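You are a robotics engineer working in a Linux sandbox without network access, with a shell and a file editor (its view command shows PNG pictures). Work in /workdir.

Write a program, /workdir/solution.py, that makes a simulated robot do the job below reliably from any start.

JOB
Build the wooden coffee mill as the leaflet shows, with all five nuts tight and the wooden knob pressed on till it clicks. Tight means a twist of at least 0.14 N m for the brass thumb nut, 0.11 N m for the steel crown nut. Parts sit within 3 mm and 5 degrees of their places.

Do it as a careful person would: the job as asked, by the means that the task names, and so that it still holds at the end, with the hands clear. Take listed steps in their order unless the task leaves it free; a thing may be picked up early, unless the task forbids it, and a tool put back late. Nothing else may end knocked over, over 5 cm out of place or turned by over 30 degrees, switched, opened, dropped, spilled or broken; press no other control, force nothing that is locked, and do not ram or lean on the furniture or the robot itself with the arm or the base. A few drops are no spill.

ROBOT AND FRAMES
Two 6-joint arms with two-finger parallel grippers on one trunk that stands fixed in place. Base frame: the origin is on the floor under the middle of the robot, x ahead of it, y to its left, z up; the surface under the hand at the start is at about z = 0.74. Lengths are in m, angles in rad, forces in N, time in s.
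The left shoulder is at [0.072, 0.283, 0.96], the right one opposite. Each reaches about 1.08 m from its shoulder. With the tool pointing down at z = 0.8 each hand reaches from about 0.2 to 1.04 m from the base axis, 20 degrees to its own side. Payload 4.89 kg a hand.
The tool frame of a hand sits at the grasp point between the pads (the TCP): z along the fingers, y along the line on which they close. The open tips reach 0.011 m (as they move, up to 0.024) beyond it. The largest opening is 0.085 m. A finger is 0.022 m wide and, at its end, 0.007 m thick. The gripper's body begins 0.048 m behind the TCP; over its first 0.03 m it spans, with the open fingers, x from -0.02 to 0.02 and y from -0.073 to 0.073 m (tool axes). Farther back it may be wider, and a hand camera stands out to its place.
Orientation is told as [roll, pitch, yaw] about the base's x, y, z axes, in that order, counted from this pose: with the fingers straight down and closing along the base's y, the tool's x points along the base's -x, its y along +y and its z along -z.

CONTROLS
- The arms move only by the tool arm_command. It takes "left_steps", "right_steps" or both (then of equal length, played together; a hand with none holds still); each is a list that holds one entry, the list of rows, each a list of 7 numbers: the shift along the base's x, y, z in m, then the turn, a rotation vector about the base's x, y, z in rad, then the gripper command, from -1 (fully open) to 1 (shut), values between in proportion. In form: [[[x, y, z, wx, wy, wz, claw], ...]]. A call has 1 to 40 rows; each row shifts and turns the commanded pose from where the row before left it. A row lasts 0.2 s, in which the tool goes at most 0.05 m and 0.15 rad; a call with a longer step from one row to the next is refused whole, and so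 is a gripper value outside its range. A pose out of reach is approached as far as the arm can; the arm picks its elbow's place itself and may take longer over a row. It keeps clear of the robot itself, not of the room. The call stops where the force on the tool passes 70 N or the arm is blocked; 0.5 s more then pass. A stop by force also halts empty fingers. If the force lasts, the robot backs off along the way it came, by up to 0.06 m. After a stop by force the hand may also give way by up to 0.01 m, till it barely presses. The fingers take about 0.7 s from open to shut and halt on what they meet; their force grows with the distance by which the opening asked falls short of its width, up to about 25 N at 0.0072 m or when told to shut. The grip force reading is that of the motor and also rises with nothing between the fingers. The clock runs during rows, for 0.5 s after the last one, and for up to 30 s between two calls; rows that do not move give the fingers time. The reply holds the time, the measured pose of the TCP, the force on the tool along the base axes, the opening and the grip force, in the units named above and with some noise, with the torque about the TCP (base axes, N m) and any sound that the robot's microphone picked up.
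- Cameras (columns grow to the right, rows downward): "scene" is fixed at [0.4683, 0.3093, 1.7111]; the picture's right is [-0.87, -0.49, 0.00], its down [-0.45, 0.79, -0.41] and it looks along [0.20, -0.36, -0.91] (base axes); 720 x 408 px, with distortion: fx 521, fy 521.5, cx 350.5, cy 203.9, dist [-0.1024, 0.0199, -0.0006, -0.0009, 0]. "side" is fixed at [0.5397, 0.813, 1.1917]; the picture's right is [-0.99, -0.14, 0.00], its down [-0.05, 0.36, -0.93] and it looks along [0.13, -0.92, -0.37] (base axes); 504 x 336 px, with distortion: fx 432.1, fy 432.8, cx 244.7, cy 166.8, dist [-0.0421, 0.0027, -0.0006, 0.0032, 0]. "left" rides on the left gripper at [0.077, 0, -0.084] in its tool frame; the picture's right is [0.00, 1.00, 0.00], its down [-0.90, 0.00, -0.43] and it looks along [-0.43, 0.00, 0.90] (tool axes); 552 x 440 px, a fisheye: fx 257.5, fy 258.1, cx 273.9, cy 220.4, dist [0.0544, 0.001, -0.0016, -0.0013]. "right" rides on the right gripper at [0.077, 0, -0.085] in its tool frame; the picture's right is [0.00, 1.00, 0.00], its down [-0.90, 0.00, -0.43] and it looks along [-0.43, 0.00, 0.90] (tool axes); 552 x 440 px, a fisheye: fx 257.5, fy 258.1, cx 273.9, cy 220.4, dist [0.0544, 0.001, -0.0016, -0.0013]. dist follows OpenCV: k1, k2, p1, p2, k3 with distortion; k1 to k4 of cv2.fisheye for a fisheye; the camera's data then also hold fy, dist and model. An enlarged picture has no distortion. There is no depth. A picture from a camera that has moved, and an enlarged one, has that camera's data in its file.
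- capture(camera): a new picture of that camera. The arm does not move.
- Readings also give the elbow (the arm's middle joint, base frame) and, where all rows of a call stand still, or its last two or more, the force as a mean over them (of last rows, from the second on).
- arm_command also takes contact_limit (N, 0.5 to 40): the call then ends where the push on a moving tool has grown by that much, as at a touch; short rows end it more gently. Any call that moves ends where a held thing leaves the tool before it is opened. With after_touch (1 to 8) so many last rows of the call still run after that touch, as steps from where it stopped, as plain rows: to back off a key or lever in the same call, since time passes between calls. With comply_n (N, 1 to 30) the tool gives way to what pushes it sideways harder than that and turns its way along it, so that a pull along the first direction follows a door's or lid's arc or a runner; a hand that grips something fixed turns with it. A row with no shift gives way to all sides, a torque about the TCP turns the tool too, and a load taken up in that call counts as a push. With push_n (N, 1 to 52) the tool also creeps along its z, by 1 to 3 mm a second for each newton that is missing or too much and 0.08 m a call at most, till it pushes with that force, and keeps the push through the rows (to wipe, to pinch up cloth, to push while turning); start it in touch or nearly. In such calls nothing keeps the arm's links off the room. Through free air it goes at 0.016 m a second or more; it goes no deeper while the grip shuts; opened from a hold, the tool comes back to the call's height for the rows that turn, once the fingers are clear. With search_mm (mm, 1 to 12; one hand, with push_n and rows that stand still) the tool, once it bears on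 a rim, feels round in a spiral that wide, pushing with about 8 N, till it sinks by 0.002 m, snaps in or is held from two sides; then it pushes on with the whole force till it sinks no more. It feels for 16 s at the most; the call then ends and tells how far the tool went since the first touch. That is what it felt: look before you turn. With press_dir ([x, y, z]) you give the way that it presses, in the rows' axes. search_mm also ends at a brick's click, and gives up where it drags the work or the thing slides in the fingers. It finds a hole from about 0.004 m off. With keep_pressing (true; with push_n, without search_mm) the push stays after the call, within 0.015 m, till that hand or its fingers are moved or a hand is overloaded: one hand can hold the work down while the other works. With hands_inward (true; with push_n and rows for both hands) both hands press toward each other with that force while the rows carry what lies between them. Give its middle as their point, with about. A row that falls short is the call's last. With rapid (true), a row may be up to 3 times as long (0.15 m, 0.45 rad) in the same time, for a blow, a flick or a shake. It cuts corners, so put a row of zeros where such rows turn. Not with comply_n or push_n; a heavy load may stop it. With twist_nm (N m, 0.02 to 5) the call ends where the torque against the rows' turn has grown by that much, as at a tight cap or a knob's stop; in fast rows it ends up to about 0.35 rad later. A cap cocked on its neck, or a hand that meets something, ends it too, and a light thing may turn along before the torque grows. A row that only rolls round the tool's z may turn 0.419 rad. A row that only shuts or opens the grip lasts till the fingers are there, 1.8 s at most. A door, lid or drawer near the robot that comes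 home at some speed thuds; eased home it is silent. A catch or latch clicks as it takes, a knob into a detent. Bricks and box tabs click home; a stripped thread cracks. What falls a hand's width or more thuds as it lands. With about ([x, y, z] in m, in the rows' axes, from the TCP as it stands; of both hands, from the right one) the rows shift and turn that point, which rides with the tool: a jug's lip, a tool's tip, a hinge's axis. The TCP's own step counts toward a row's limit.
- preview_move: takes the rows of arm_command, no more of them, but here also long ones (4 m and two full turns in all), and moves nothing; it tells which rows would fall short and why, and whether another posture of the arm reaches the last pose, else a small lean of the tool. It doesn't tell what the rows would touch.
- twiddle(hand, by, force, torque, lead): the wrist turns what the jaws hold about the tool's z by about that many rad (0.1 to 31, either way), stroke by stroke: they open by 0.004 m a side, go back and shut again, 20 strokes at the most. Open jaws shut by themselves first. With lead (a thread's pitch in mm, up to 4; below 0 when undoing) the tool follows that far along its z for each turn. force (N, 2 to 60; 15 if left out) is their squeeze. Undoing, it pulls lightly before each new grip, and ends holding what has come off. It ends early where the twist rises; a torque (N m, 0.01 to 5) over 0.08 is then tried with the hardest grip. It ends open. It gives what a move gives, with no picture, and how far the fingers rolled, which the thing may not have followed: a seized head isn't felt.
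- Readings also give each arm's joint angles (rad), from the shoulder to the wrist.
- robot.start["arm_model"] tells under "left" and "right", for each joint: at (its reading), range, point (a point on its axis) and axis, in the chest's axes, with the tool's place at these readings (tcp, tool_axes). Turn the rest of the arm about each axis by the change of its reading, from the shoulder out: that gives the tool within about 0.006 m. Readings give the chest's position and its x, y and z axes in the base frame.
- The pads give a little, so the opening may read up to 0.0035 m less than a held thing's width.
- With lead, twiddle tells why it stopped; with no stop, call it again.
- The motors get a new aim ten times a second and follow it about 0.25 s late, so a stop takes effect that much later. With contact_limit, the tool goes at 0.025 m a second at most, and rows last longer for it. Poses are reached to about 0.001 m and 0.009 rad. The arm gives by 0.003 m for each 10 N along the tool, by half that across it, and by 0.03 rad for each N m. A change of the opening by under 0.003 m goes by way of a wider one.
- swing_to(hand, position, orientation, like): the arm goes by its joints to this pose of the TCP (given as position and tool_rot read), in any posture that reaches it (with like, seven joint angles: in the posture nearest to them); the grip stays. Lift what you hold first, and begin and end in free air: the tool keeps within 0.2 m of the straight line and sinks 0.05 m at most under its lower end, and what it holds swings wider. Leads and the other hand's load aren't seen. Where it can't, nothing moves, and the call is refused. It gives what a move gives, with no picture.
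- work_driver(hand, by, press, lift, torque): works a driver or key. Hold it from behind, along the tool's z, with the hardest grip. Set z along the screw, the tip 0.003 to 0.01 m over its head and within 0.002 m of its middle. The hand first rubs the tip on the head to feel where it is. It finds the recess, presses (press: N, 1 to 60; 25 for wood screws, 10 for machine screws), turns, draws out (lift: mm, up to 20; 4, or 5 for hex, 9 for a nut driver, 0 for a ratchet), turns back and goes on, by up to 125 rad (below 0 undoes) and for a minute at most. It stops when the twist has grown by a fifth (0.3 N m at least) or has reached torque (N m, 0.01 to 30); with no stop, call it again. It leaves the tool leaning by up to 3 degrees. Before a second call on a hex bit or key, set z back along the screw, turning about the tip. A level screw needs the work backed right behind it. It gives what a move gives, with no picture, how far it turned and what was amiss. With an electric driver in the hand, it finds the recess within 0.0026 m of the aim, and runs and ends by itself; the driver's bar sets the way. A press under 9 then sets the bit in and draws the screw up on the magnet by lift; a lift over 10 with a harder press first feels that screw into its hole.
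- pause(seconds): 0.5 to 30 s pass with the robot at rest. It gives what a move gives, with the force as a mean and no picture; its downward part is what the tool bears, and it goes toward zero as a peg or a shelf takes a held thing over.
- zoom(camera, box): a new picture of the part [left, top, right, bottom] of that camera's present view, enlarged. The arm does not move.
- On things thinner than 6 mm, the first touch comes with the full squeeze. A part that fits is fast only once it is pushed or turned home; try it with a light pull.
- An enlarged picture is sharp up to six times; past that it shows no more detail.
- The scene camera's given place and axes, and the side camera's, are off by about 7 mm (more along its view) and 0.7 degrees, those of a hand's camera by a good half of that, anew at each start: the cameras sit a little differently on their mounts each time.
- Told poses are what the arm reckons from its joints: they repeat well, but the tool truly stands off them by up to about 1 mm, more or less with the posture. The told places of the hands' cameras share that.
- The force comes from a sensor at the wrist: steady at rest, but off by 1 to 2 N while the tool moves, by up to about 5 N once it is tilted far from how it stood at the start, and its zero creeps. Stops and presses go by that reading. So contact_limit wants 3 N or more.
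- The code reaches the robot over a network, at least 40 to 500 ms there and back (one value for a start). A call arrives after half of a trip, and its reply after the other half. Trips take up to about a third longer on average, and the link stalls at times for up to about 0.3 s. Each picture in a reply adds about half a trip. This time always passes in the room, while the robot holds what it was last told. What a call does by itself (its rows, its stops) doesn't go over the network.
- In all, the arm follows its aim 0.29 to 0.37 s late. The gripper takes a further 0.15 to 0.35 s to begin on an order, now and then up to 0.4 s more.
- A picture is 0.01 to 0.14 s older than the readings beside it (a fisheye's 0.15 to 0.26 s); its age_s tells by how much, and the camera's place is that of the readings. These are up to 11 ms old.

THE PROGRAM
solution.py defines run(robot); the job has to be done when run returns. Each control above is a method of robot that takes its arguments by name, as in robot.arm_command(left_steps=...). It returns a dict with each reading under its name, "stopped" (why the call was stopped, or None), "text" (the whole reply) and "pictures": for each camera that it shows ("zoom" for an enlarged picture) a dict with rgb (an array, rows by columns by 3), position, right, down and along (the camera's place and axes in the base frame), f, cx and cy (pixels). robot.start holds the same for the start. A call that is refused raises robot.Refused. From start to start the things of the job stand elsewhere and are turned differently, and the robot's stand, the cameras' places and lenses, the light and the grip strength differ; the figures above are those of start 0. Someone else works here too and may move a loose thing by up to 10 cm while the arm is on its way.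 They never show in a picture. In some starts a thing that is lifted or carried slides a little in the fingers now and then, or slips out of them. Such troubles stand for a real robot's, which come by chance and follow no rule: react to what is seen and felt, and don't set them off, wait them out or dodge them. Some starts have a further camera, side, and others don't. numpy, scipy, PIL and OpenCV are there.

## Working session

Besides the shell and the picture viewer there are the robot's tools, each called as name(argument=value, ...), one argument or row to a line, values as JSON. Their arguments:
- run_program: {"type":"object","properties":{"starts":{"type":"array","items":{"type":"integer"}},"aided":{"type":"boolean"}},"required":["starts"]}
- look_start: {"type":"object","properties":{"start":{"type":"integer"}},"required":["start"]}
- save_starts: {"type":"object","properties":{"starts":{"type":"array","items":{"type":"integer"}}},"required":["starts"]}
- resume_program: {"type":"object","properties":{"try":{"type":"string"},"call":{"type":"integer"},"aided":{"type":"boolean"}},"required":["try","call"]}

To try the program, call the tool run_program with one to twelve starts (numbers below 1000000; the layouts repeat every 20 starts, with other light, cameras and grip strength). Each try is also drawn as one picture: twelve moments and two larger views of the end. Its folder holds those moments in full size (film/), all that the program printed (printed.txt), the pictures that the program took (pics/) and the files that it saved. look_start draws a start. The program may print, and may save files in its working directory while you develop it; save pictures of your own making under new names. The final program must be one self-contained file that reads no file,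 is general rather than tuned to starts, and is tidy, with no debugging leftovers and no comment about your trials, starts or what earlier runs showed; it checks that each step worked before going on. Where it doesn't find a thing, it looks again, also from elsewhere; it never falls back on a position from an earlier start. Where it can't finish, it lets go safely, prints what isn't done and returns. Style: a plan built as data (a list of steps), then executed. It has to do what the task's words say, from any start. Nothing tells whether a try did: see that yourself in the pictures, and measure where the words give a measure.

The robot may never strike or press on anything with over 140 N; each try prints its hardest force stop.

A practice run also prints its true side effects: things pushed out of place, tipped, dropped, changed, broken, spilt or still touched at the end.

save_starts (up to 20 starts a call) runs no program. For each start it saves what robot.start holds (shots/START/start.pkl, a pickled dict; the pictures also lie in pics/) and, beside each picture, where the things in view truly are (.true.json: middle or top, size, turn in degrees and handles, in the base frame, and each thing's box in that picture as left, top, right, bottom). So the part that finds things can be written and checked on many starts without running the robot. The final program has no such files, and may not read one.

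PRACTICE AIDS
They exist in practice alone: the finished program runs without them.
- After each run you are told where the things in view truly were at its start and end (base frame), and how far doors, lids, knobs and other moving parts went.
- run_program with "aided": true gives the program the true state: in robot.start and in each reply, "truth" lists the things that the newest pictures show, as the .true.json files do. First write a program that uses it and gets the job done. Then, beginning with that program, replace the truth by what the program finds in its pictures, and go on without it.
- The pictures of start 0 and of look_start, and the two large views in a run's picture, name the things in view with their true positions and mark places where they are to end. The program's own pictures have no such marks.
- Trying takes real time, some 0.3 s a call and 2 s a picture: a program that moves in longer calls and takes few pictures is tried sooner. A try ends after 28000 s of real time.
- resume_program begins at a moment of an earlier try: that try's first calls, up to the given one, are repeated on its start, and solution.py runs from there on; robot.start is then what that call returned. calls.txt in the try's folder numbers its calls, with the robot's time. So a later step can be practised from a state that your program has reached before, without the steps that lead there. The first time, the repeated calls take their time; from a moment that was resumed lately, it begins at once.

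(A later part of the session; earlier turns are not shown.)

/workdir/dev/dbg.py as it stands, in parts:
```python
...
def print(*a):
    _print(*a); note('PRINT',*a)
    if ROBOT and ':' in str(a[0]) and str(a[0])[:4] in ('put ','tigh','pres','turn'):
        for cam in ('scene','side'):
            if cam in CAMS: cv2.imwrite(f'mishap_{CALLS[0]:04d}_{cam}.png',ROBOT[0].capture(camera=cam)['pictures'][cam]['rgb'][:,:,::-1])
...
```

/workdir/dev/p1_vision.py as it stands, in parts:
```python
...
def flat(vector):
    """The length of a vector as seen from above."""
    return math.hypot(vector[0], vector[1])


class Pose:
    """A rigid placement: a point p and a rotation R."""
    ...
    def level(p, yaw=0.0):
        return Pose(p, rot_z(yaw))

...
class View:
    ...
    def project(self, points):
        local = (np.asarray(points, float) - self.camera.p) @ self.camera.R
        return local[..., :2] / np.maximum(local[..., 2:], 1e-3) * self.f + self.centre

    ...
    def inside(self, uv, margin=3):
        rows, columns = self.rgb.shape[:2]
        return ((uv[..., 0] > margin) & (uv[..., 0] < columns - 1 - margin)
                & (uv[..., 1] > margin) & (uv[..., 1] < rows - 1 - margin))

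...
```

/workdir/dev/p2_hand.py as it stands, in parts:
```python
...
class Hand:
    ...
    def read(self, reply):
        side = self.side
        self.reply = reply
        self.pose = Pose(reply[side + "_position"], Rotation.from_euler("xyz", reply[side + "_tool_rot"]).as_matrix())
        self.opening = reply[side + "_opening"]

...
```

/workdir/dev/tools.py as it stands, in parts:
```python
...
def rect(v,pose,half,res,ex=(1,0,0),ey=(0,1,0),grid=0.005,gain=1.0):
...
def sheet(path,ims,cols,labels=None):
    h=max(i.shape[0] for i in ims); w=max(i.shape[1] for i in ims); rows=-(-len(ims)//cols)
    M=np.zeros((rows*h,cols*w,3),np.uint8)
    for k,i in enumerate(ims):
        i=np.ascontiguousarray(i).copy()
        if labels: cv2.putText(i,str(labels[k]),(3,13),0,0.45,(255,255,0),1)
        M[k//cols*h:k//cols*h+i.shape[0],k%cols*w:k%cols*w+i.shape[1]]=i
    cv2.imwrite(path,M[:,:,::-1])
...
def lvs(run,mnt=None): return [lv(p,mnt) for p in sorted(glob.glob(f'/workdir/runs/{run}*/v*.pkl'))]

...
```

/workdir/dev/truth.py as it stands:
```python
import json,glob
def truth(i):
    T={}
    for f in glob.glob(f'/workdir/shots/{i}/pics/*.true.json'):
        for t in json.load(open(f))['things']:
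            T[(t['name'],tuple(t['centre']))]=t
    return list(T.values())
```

View /workdir/my/m.png

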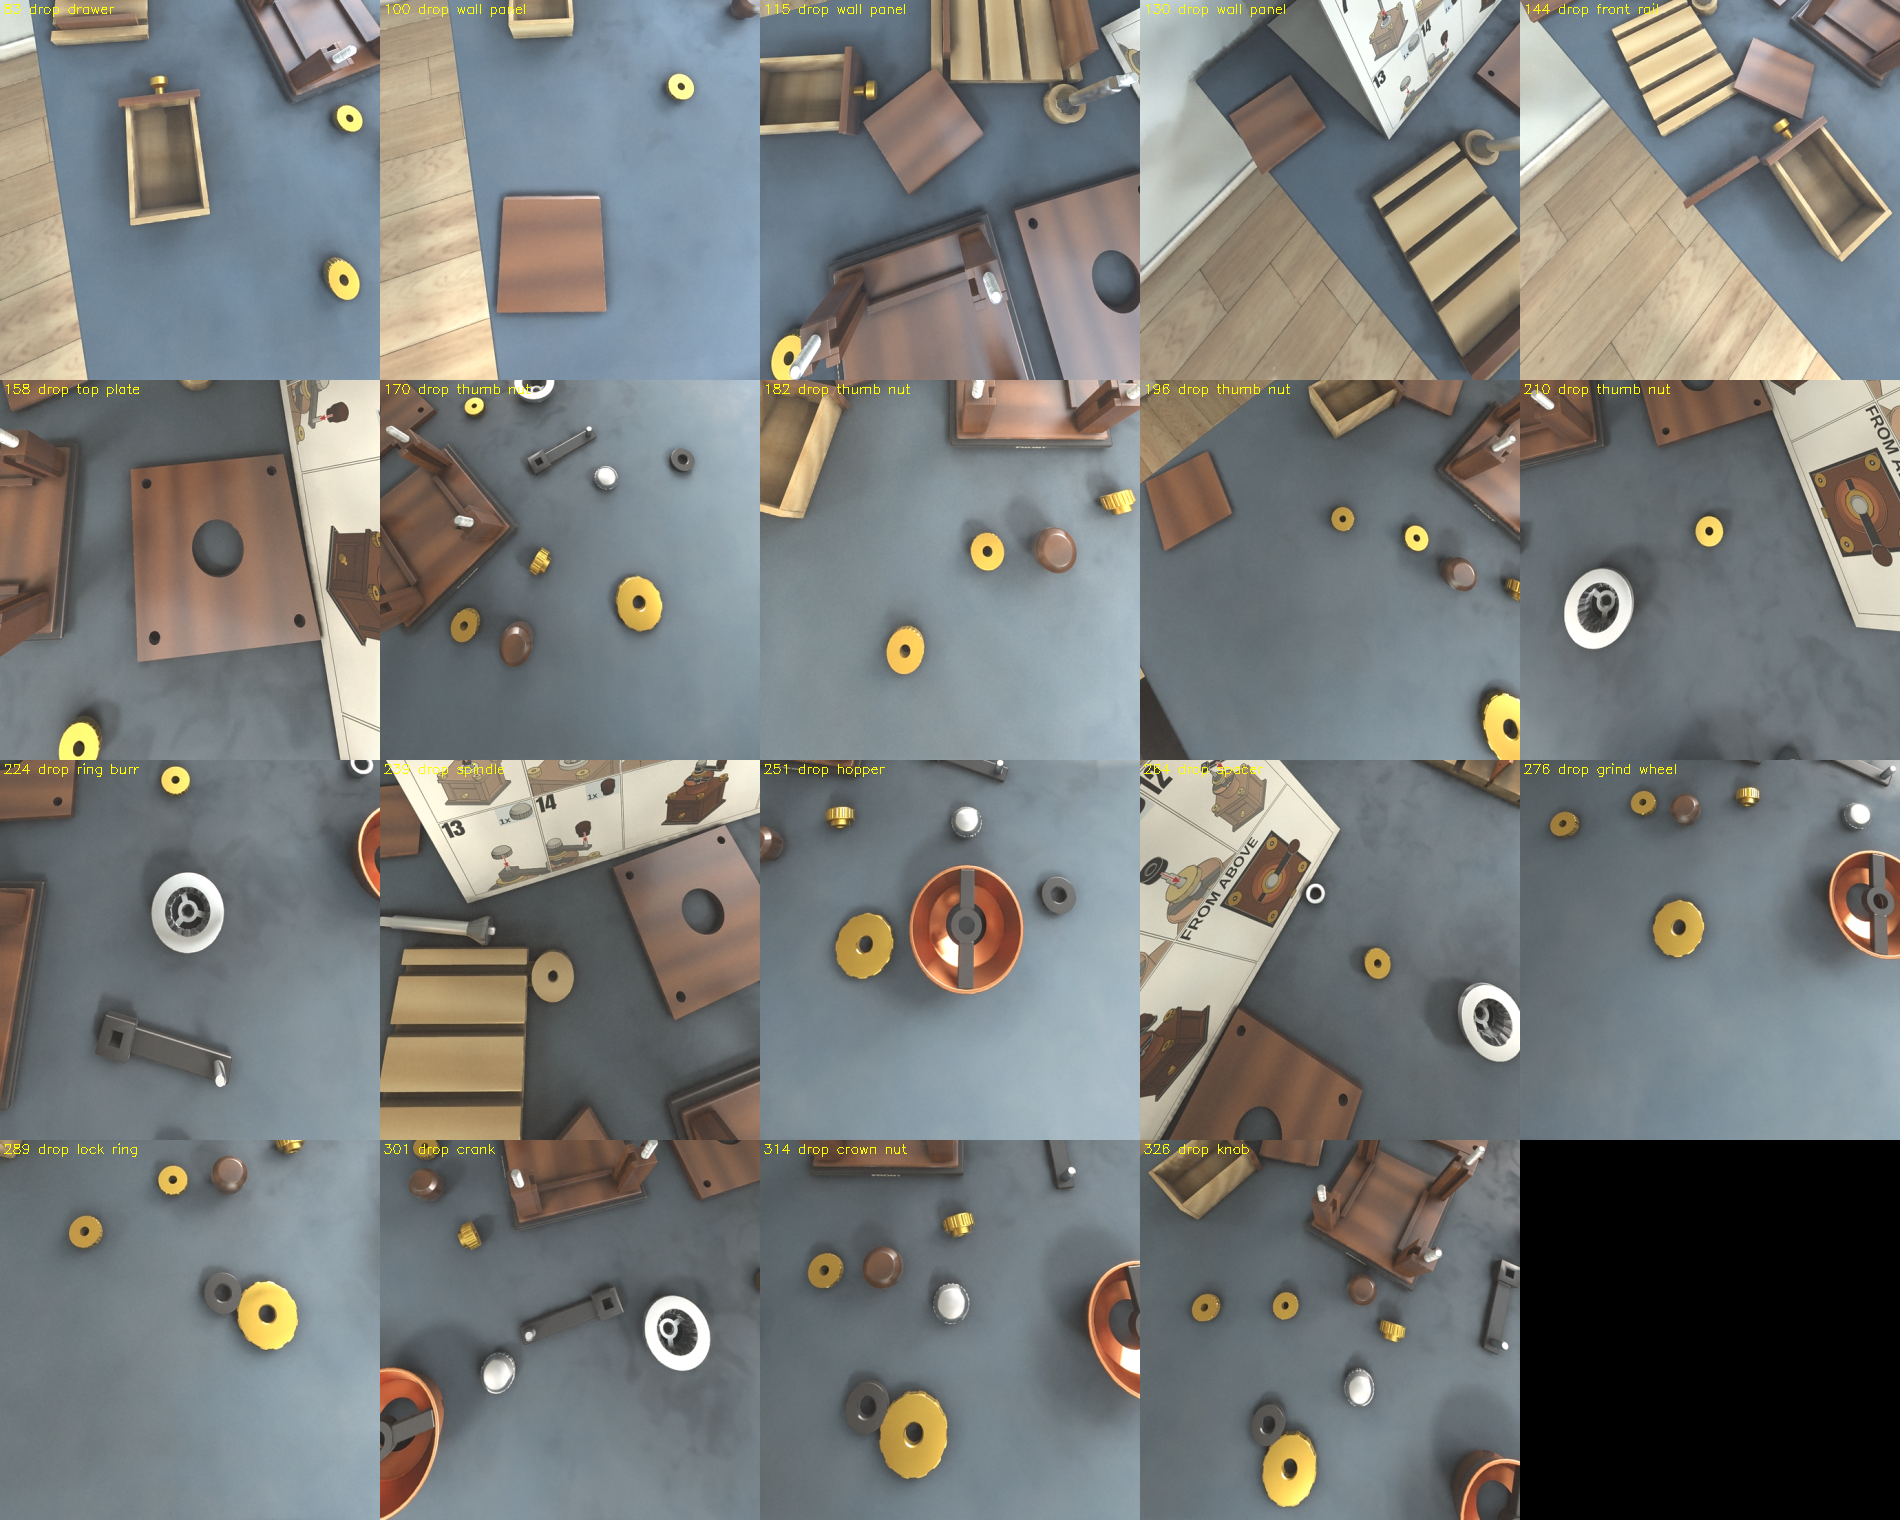

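```bash
cd /workdir; cat > dev/t.py <<'P'
exec(open('/workdir/dev/tools.py').read())
V={v.n:v for v in lvs('026')}
print([(n,v.d['tag'][:12]) for n,v in V.items() if n>225])
sp=Pose.level((0.784,0.124,0.747),math.radians(70))
ims=[];lab=[]
for n,v in V.items():
    if n>=239 and v.inside(v.project(sp([(0.04,0,0),(-0.04,0,0)])),0).sum()>=1:
        ims.append(rect(v,sp,(0.075,0.022),0.0002,gain=1.2)); lab.append(f'{n} {v.camera.p.round(2)}')
nu=Pose.level((0.468,-0.141,0.75),math.radians(15))
for n,v in V.items():
    if n>=170 and v.inside(v.project(nu.p),10) and flat(v.camera.p-nu.p)<0.07:
        ims.append(rect(v,nu,(0.0375,0.016),0.0001,gain=1.1)); lab.append(f'{n} {v.camera.p.round(2)}')
for n in (224,227,229,231,233):
    if n in V: print(n,V[n].d['tag'])
sheet('/workdir/my/m.png',ims,2,lab)
P
python3 dev/t.py;  grep -A8 'choose front rail' runs/026*/log.txt | grep -v '^#\|  err' | head; ls runs/026*/state*
```

```text
[(227, 'drop spindle'), (229, 'drop spindle'), (234, 'drop spindle'), (239, 'drop spindle'), (242, 'drop hopper'), (246, 'drop hopper'), (251, 'drop hopper'), (254, 'drop spacer'), (259, 'drop spacer'), (264, 'drop spacer'), (267, 'drop grind w'), (271, 'drop grind w'), (276, 'drop grind w'), (279, 'drop lock ri'), (284, 'drop lock ri'), (289, 'drop lock ri'), (292, 'drop crank'), (296, 'drop crank'), (301, 'drop crank'), (304, 'drop crown n'), (309, 'drop crown n'), (314, 'drop crown n'), (317, 'drop knob'), (321, 'drop knob'), (326, 'drop knob'), (329, 'after'), (331, 'after'), (333, 'after'), (336, 'after'), (338, 'after'), (340, 'after'), (342, 'after'), (344, 'after'), (346, 'after')]
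224 drop ring burr
227 drop spindle
229 drop spindle
   choose front rail left lean 0.00 crowd 2.5 rolls 1.56 -0.94
   locate rack v133 score 0.76 at [0.693  0.1149] yaw -105.5 moved [ 0.3 -0.4] -0.2
   locate front rail v135 score 0.28 at [0.642  0.1312] yaw -105.5 moved [1.  1.9] 0.0
   choose front rail left lean 0.00 crowd 2.5 rolls 1.55 -0.94
   track v139 0.64 [0.  0.  0.2]
runs/026_start23/state_0020_s1.pkl
runs/026_start23/state_0039_s2.pkl
runs/026_start23/state_0058_s3.pkl
runs/026_start23/state_0058_s4.pkl
runs/026_start23/state_0327_dropped.pkl
```

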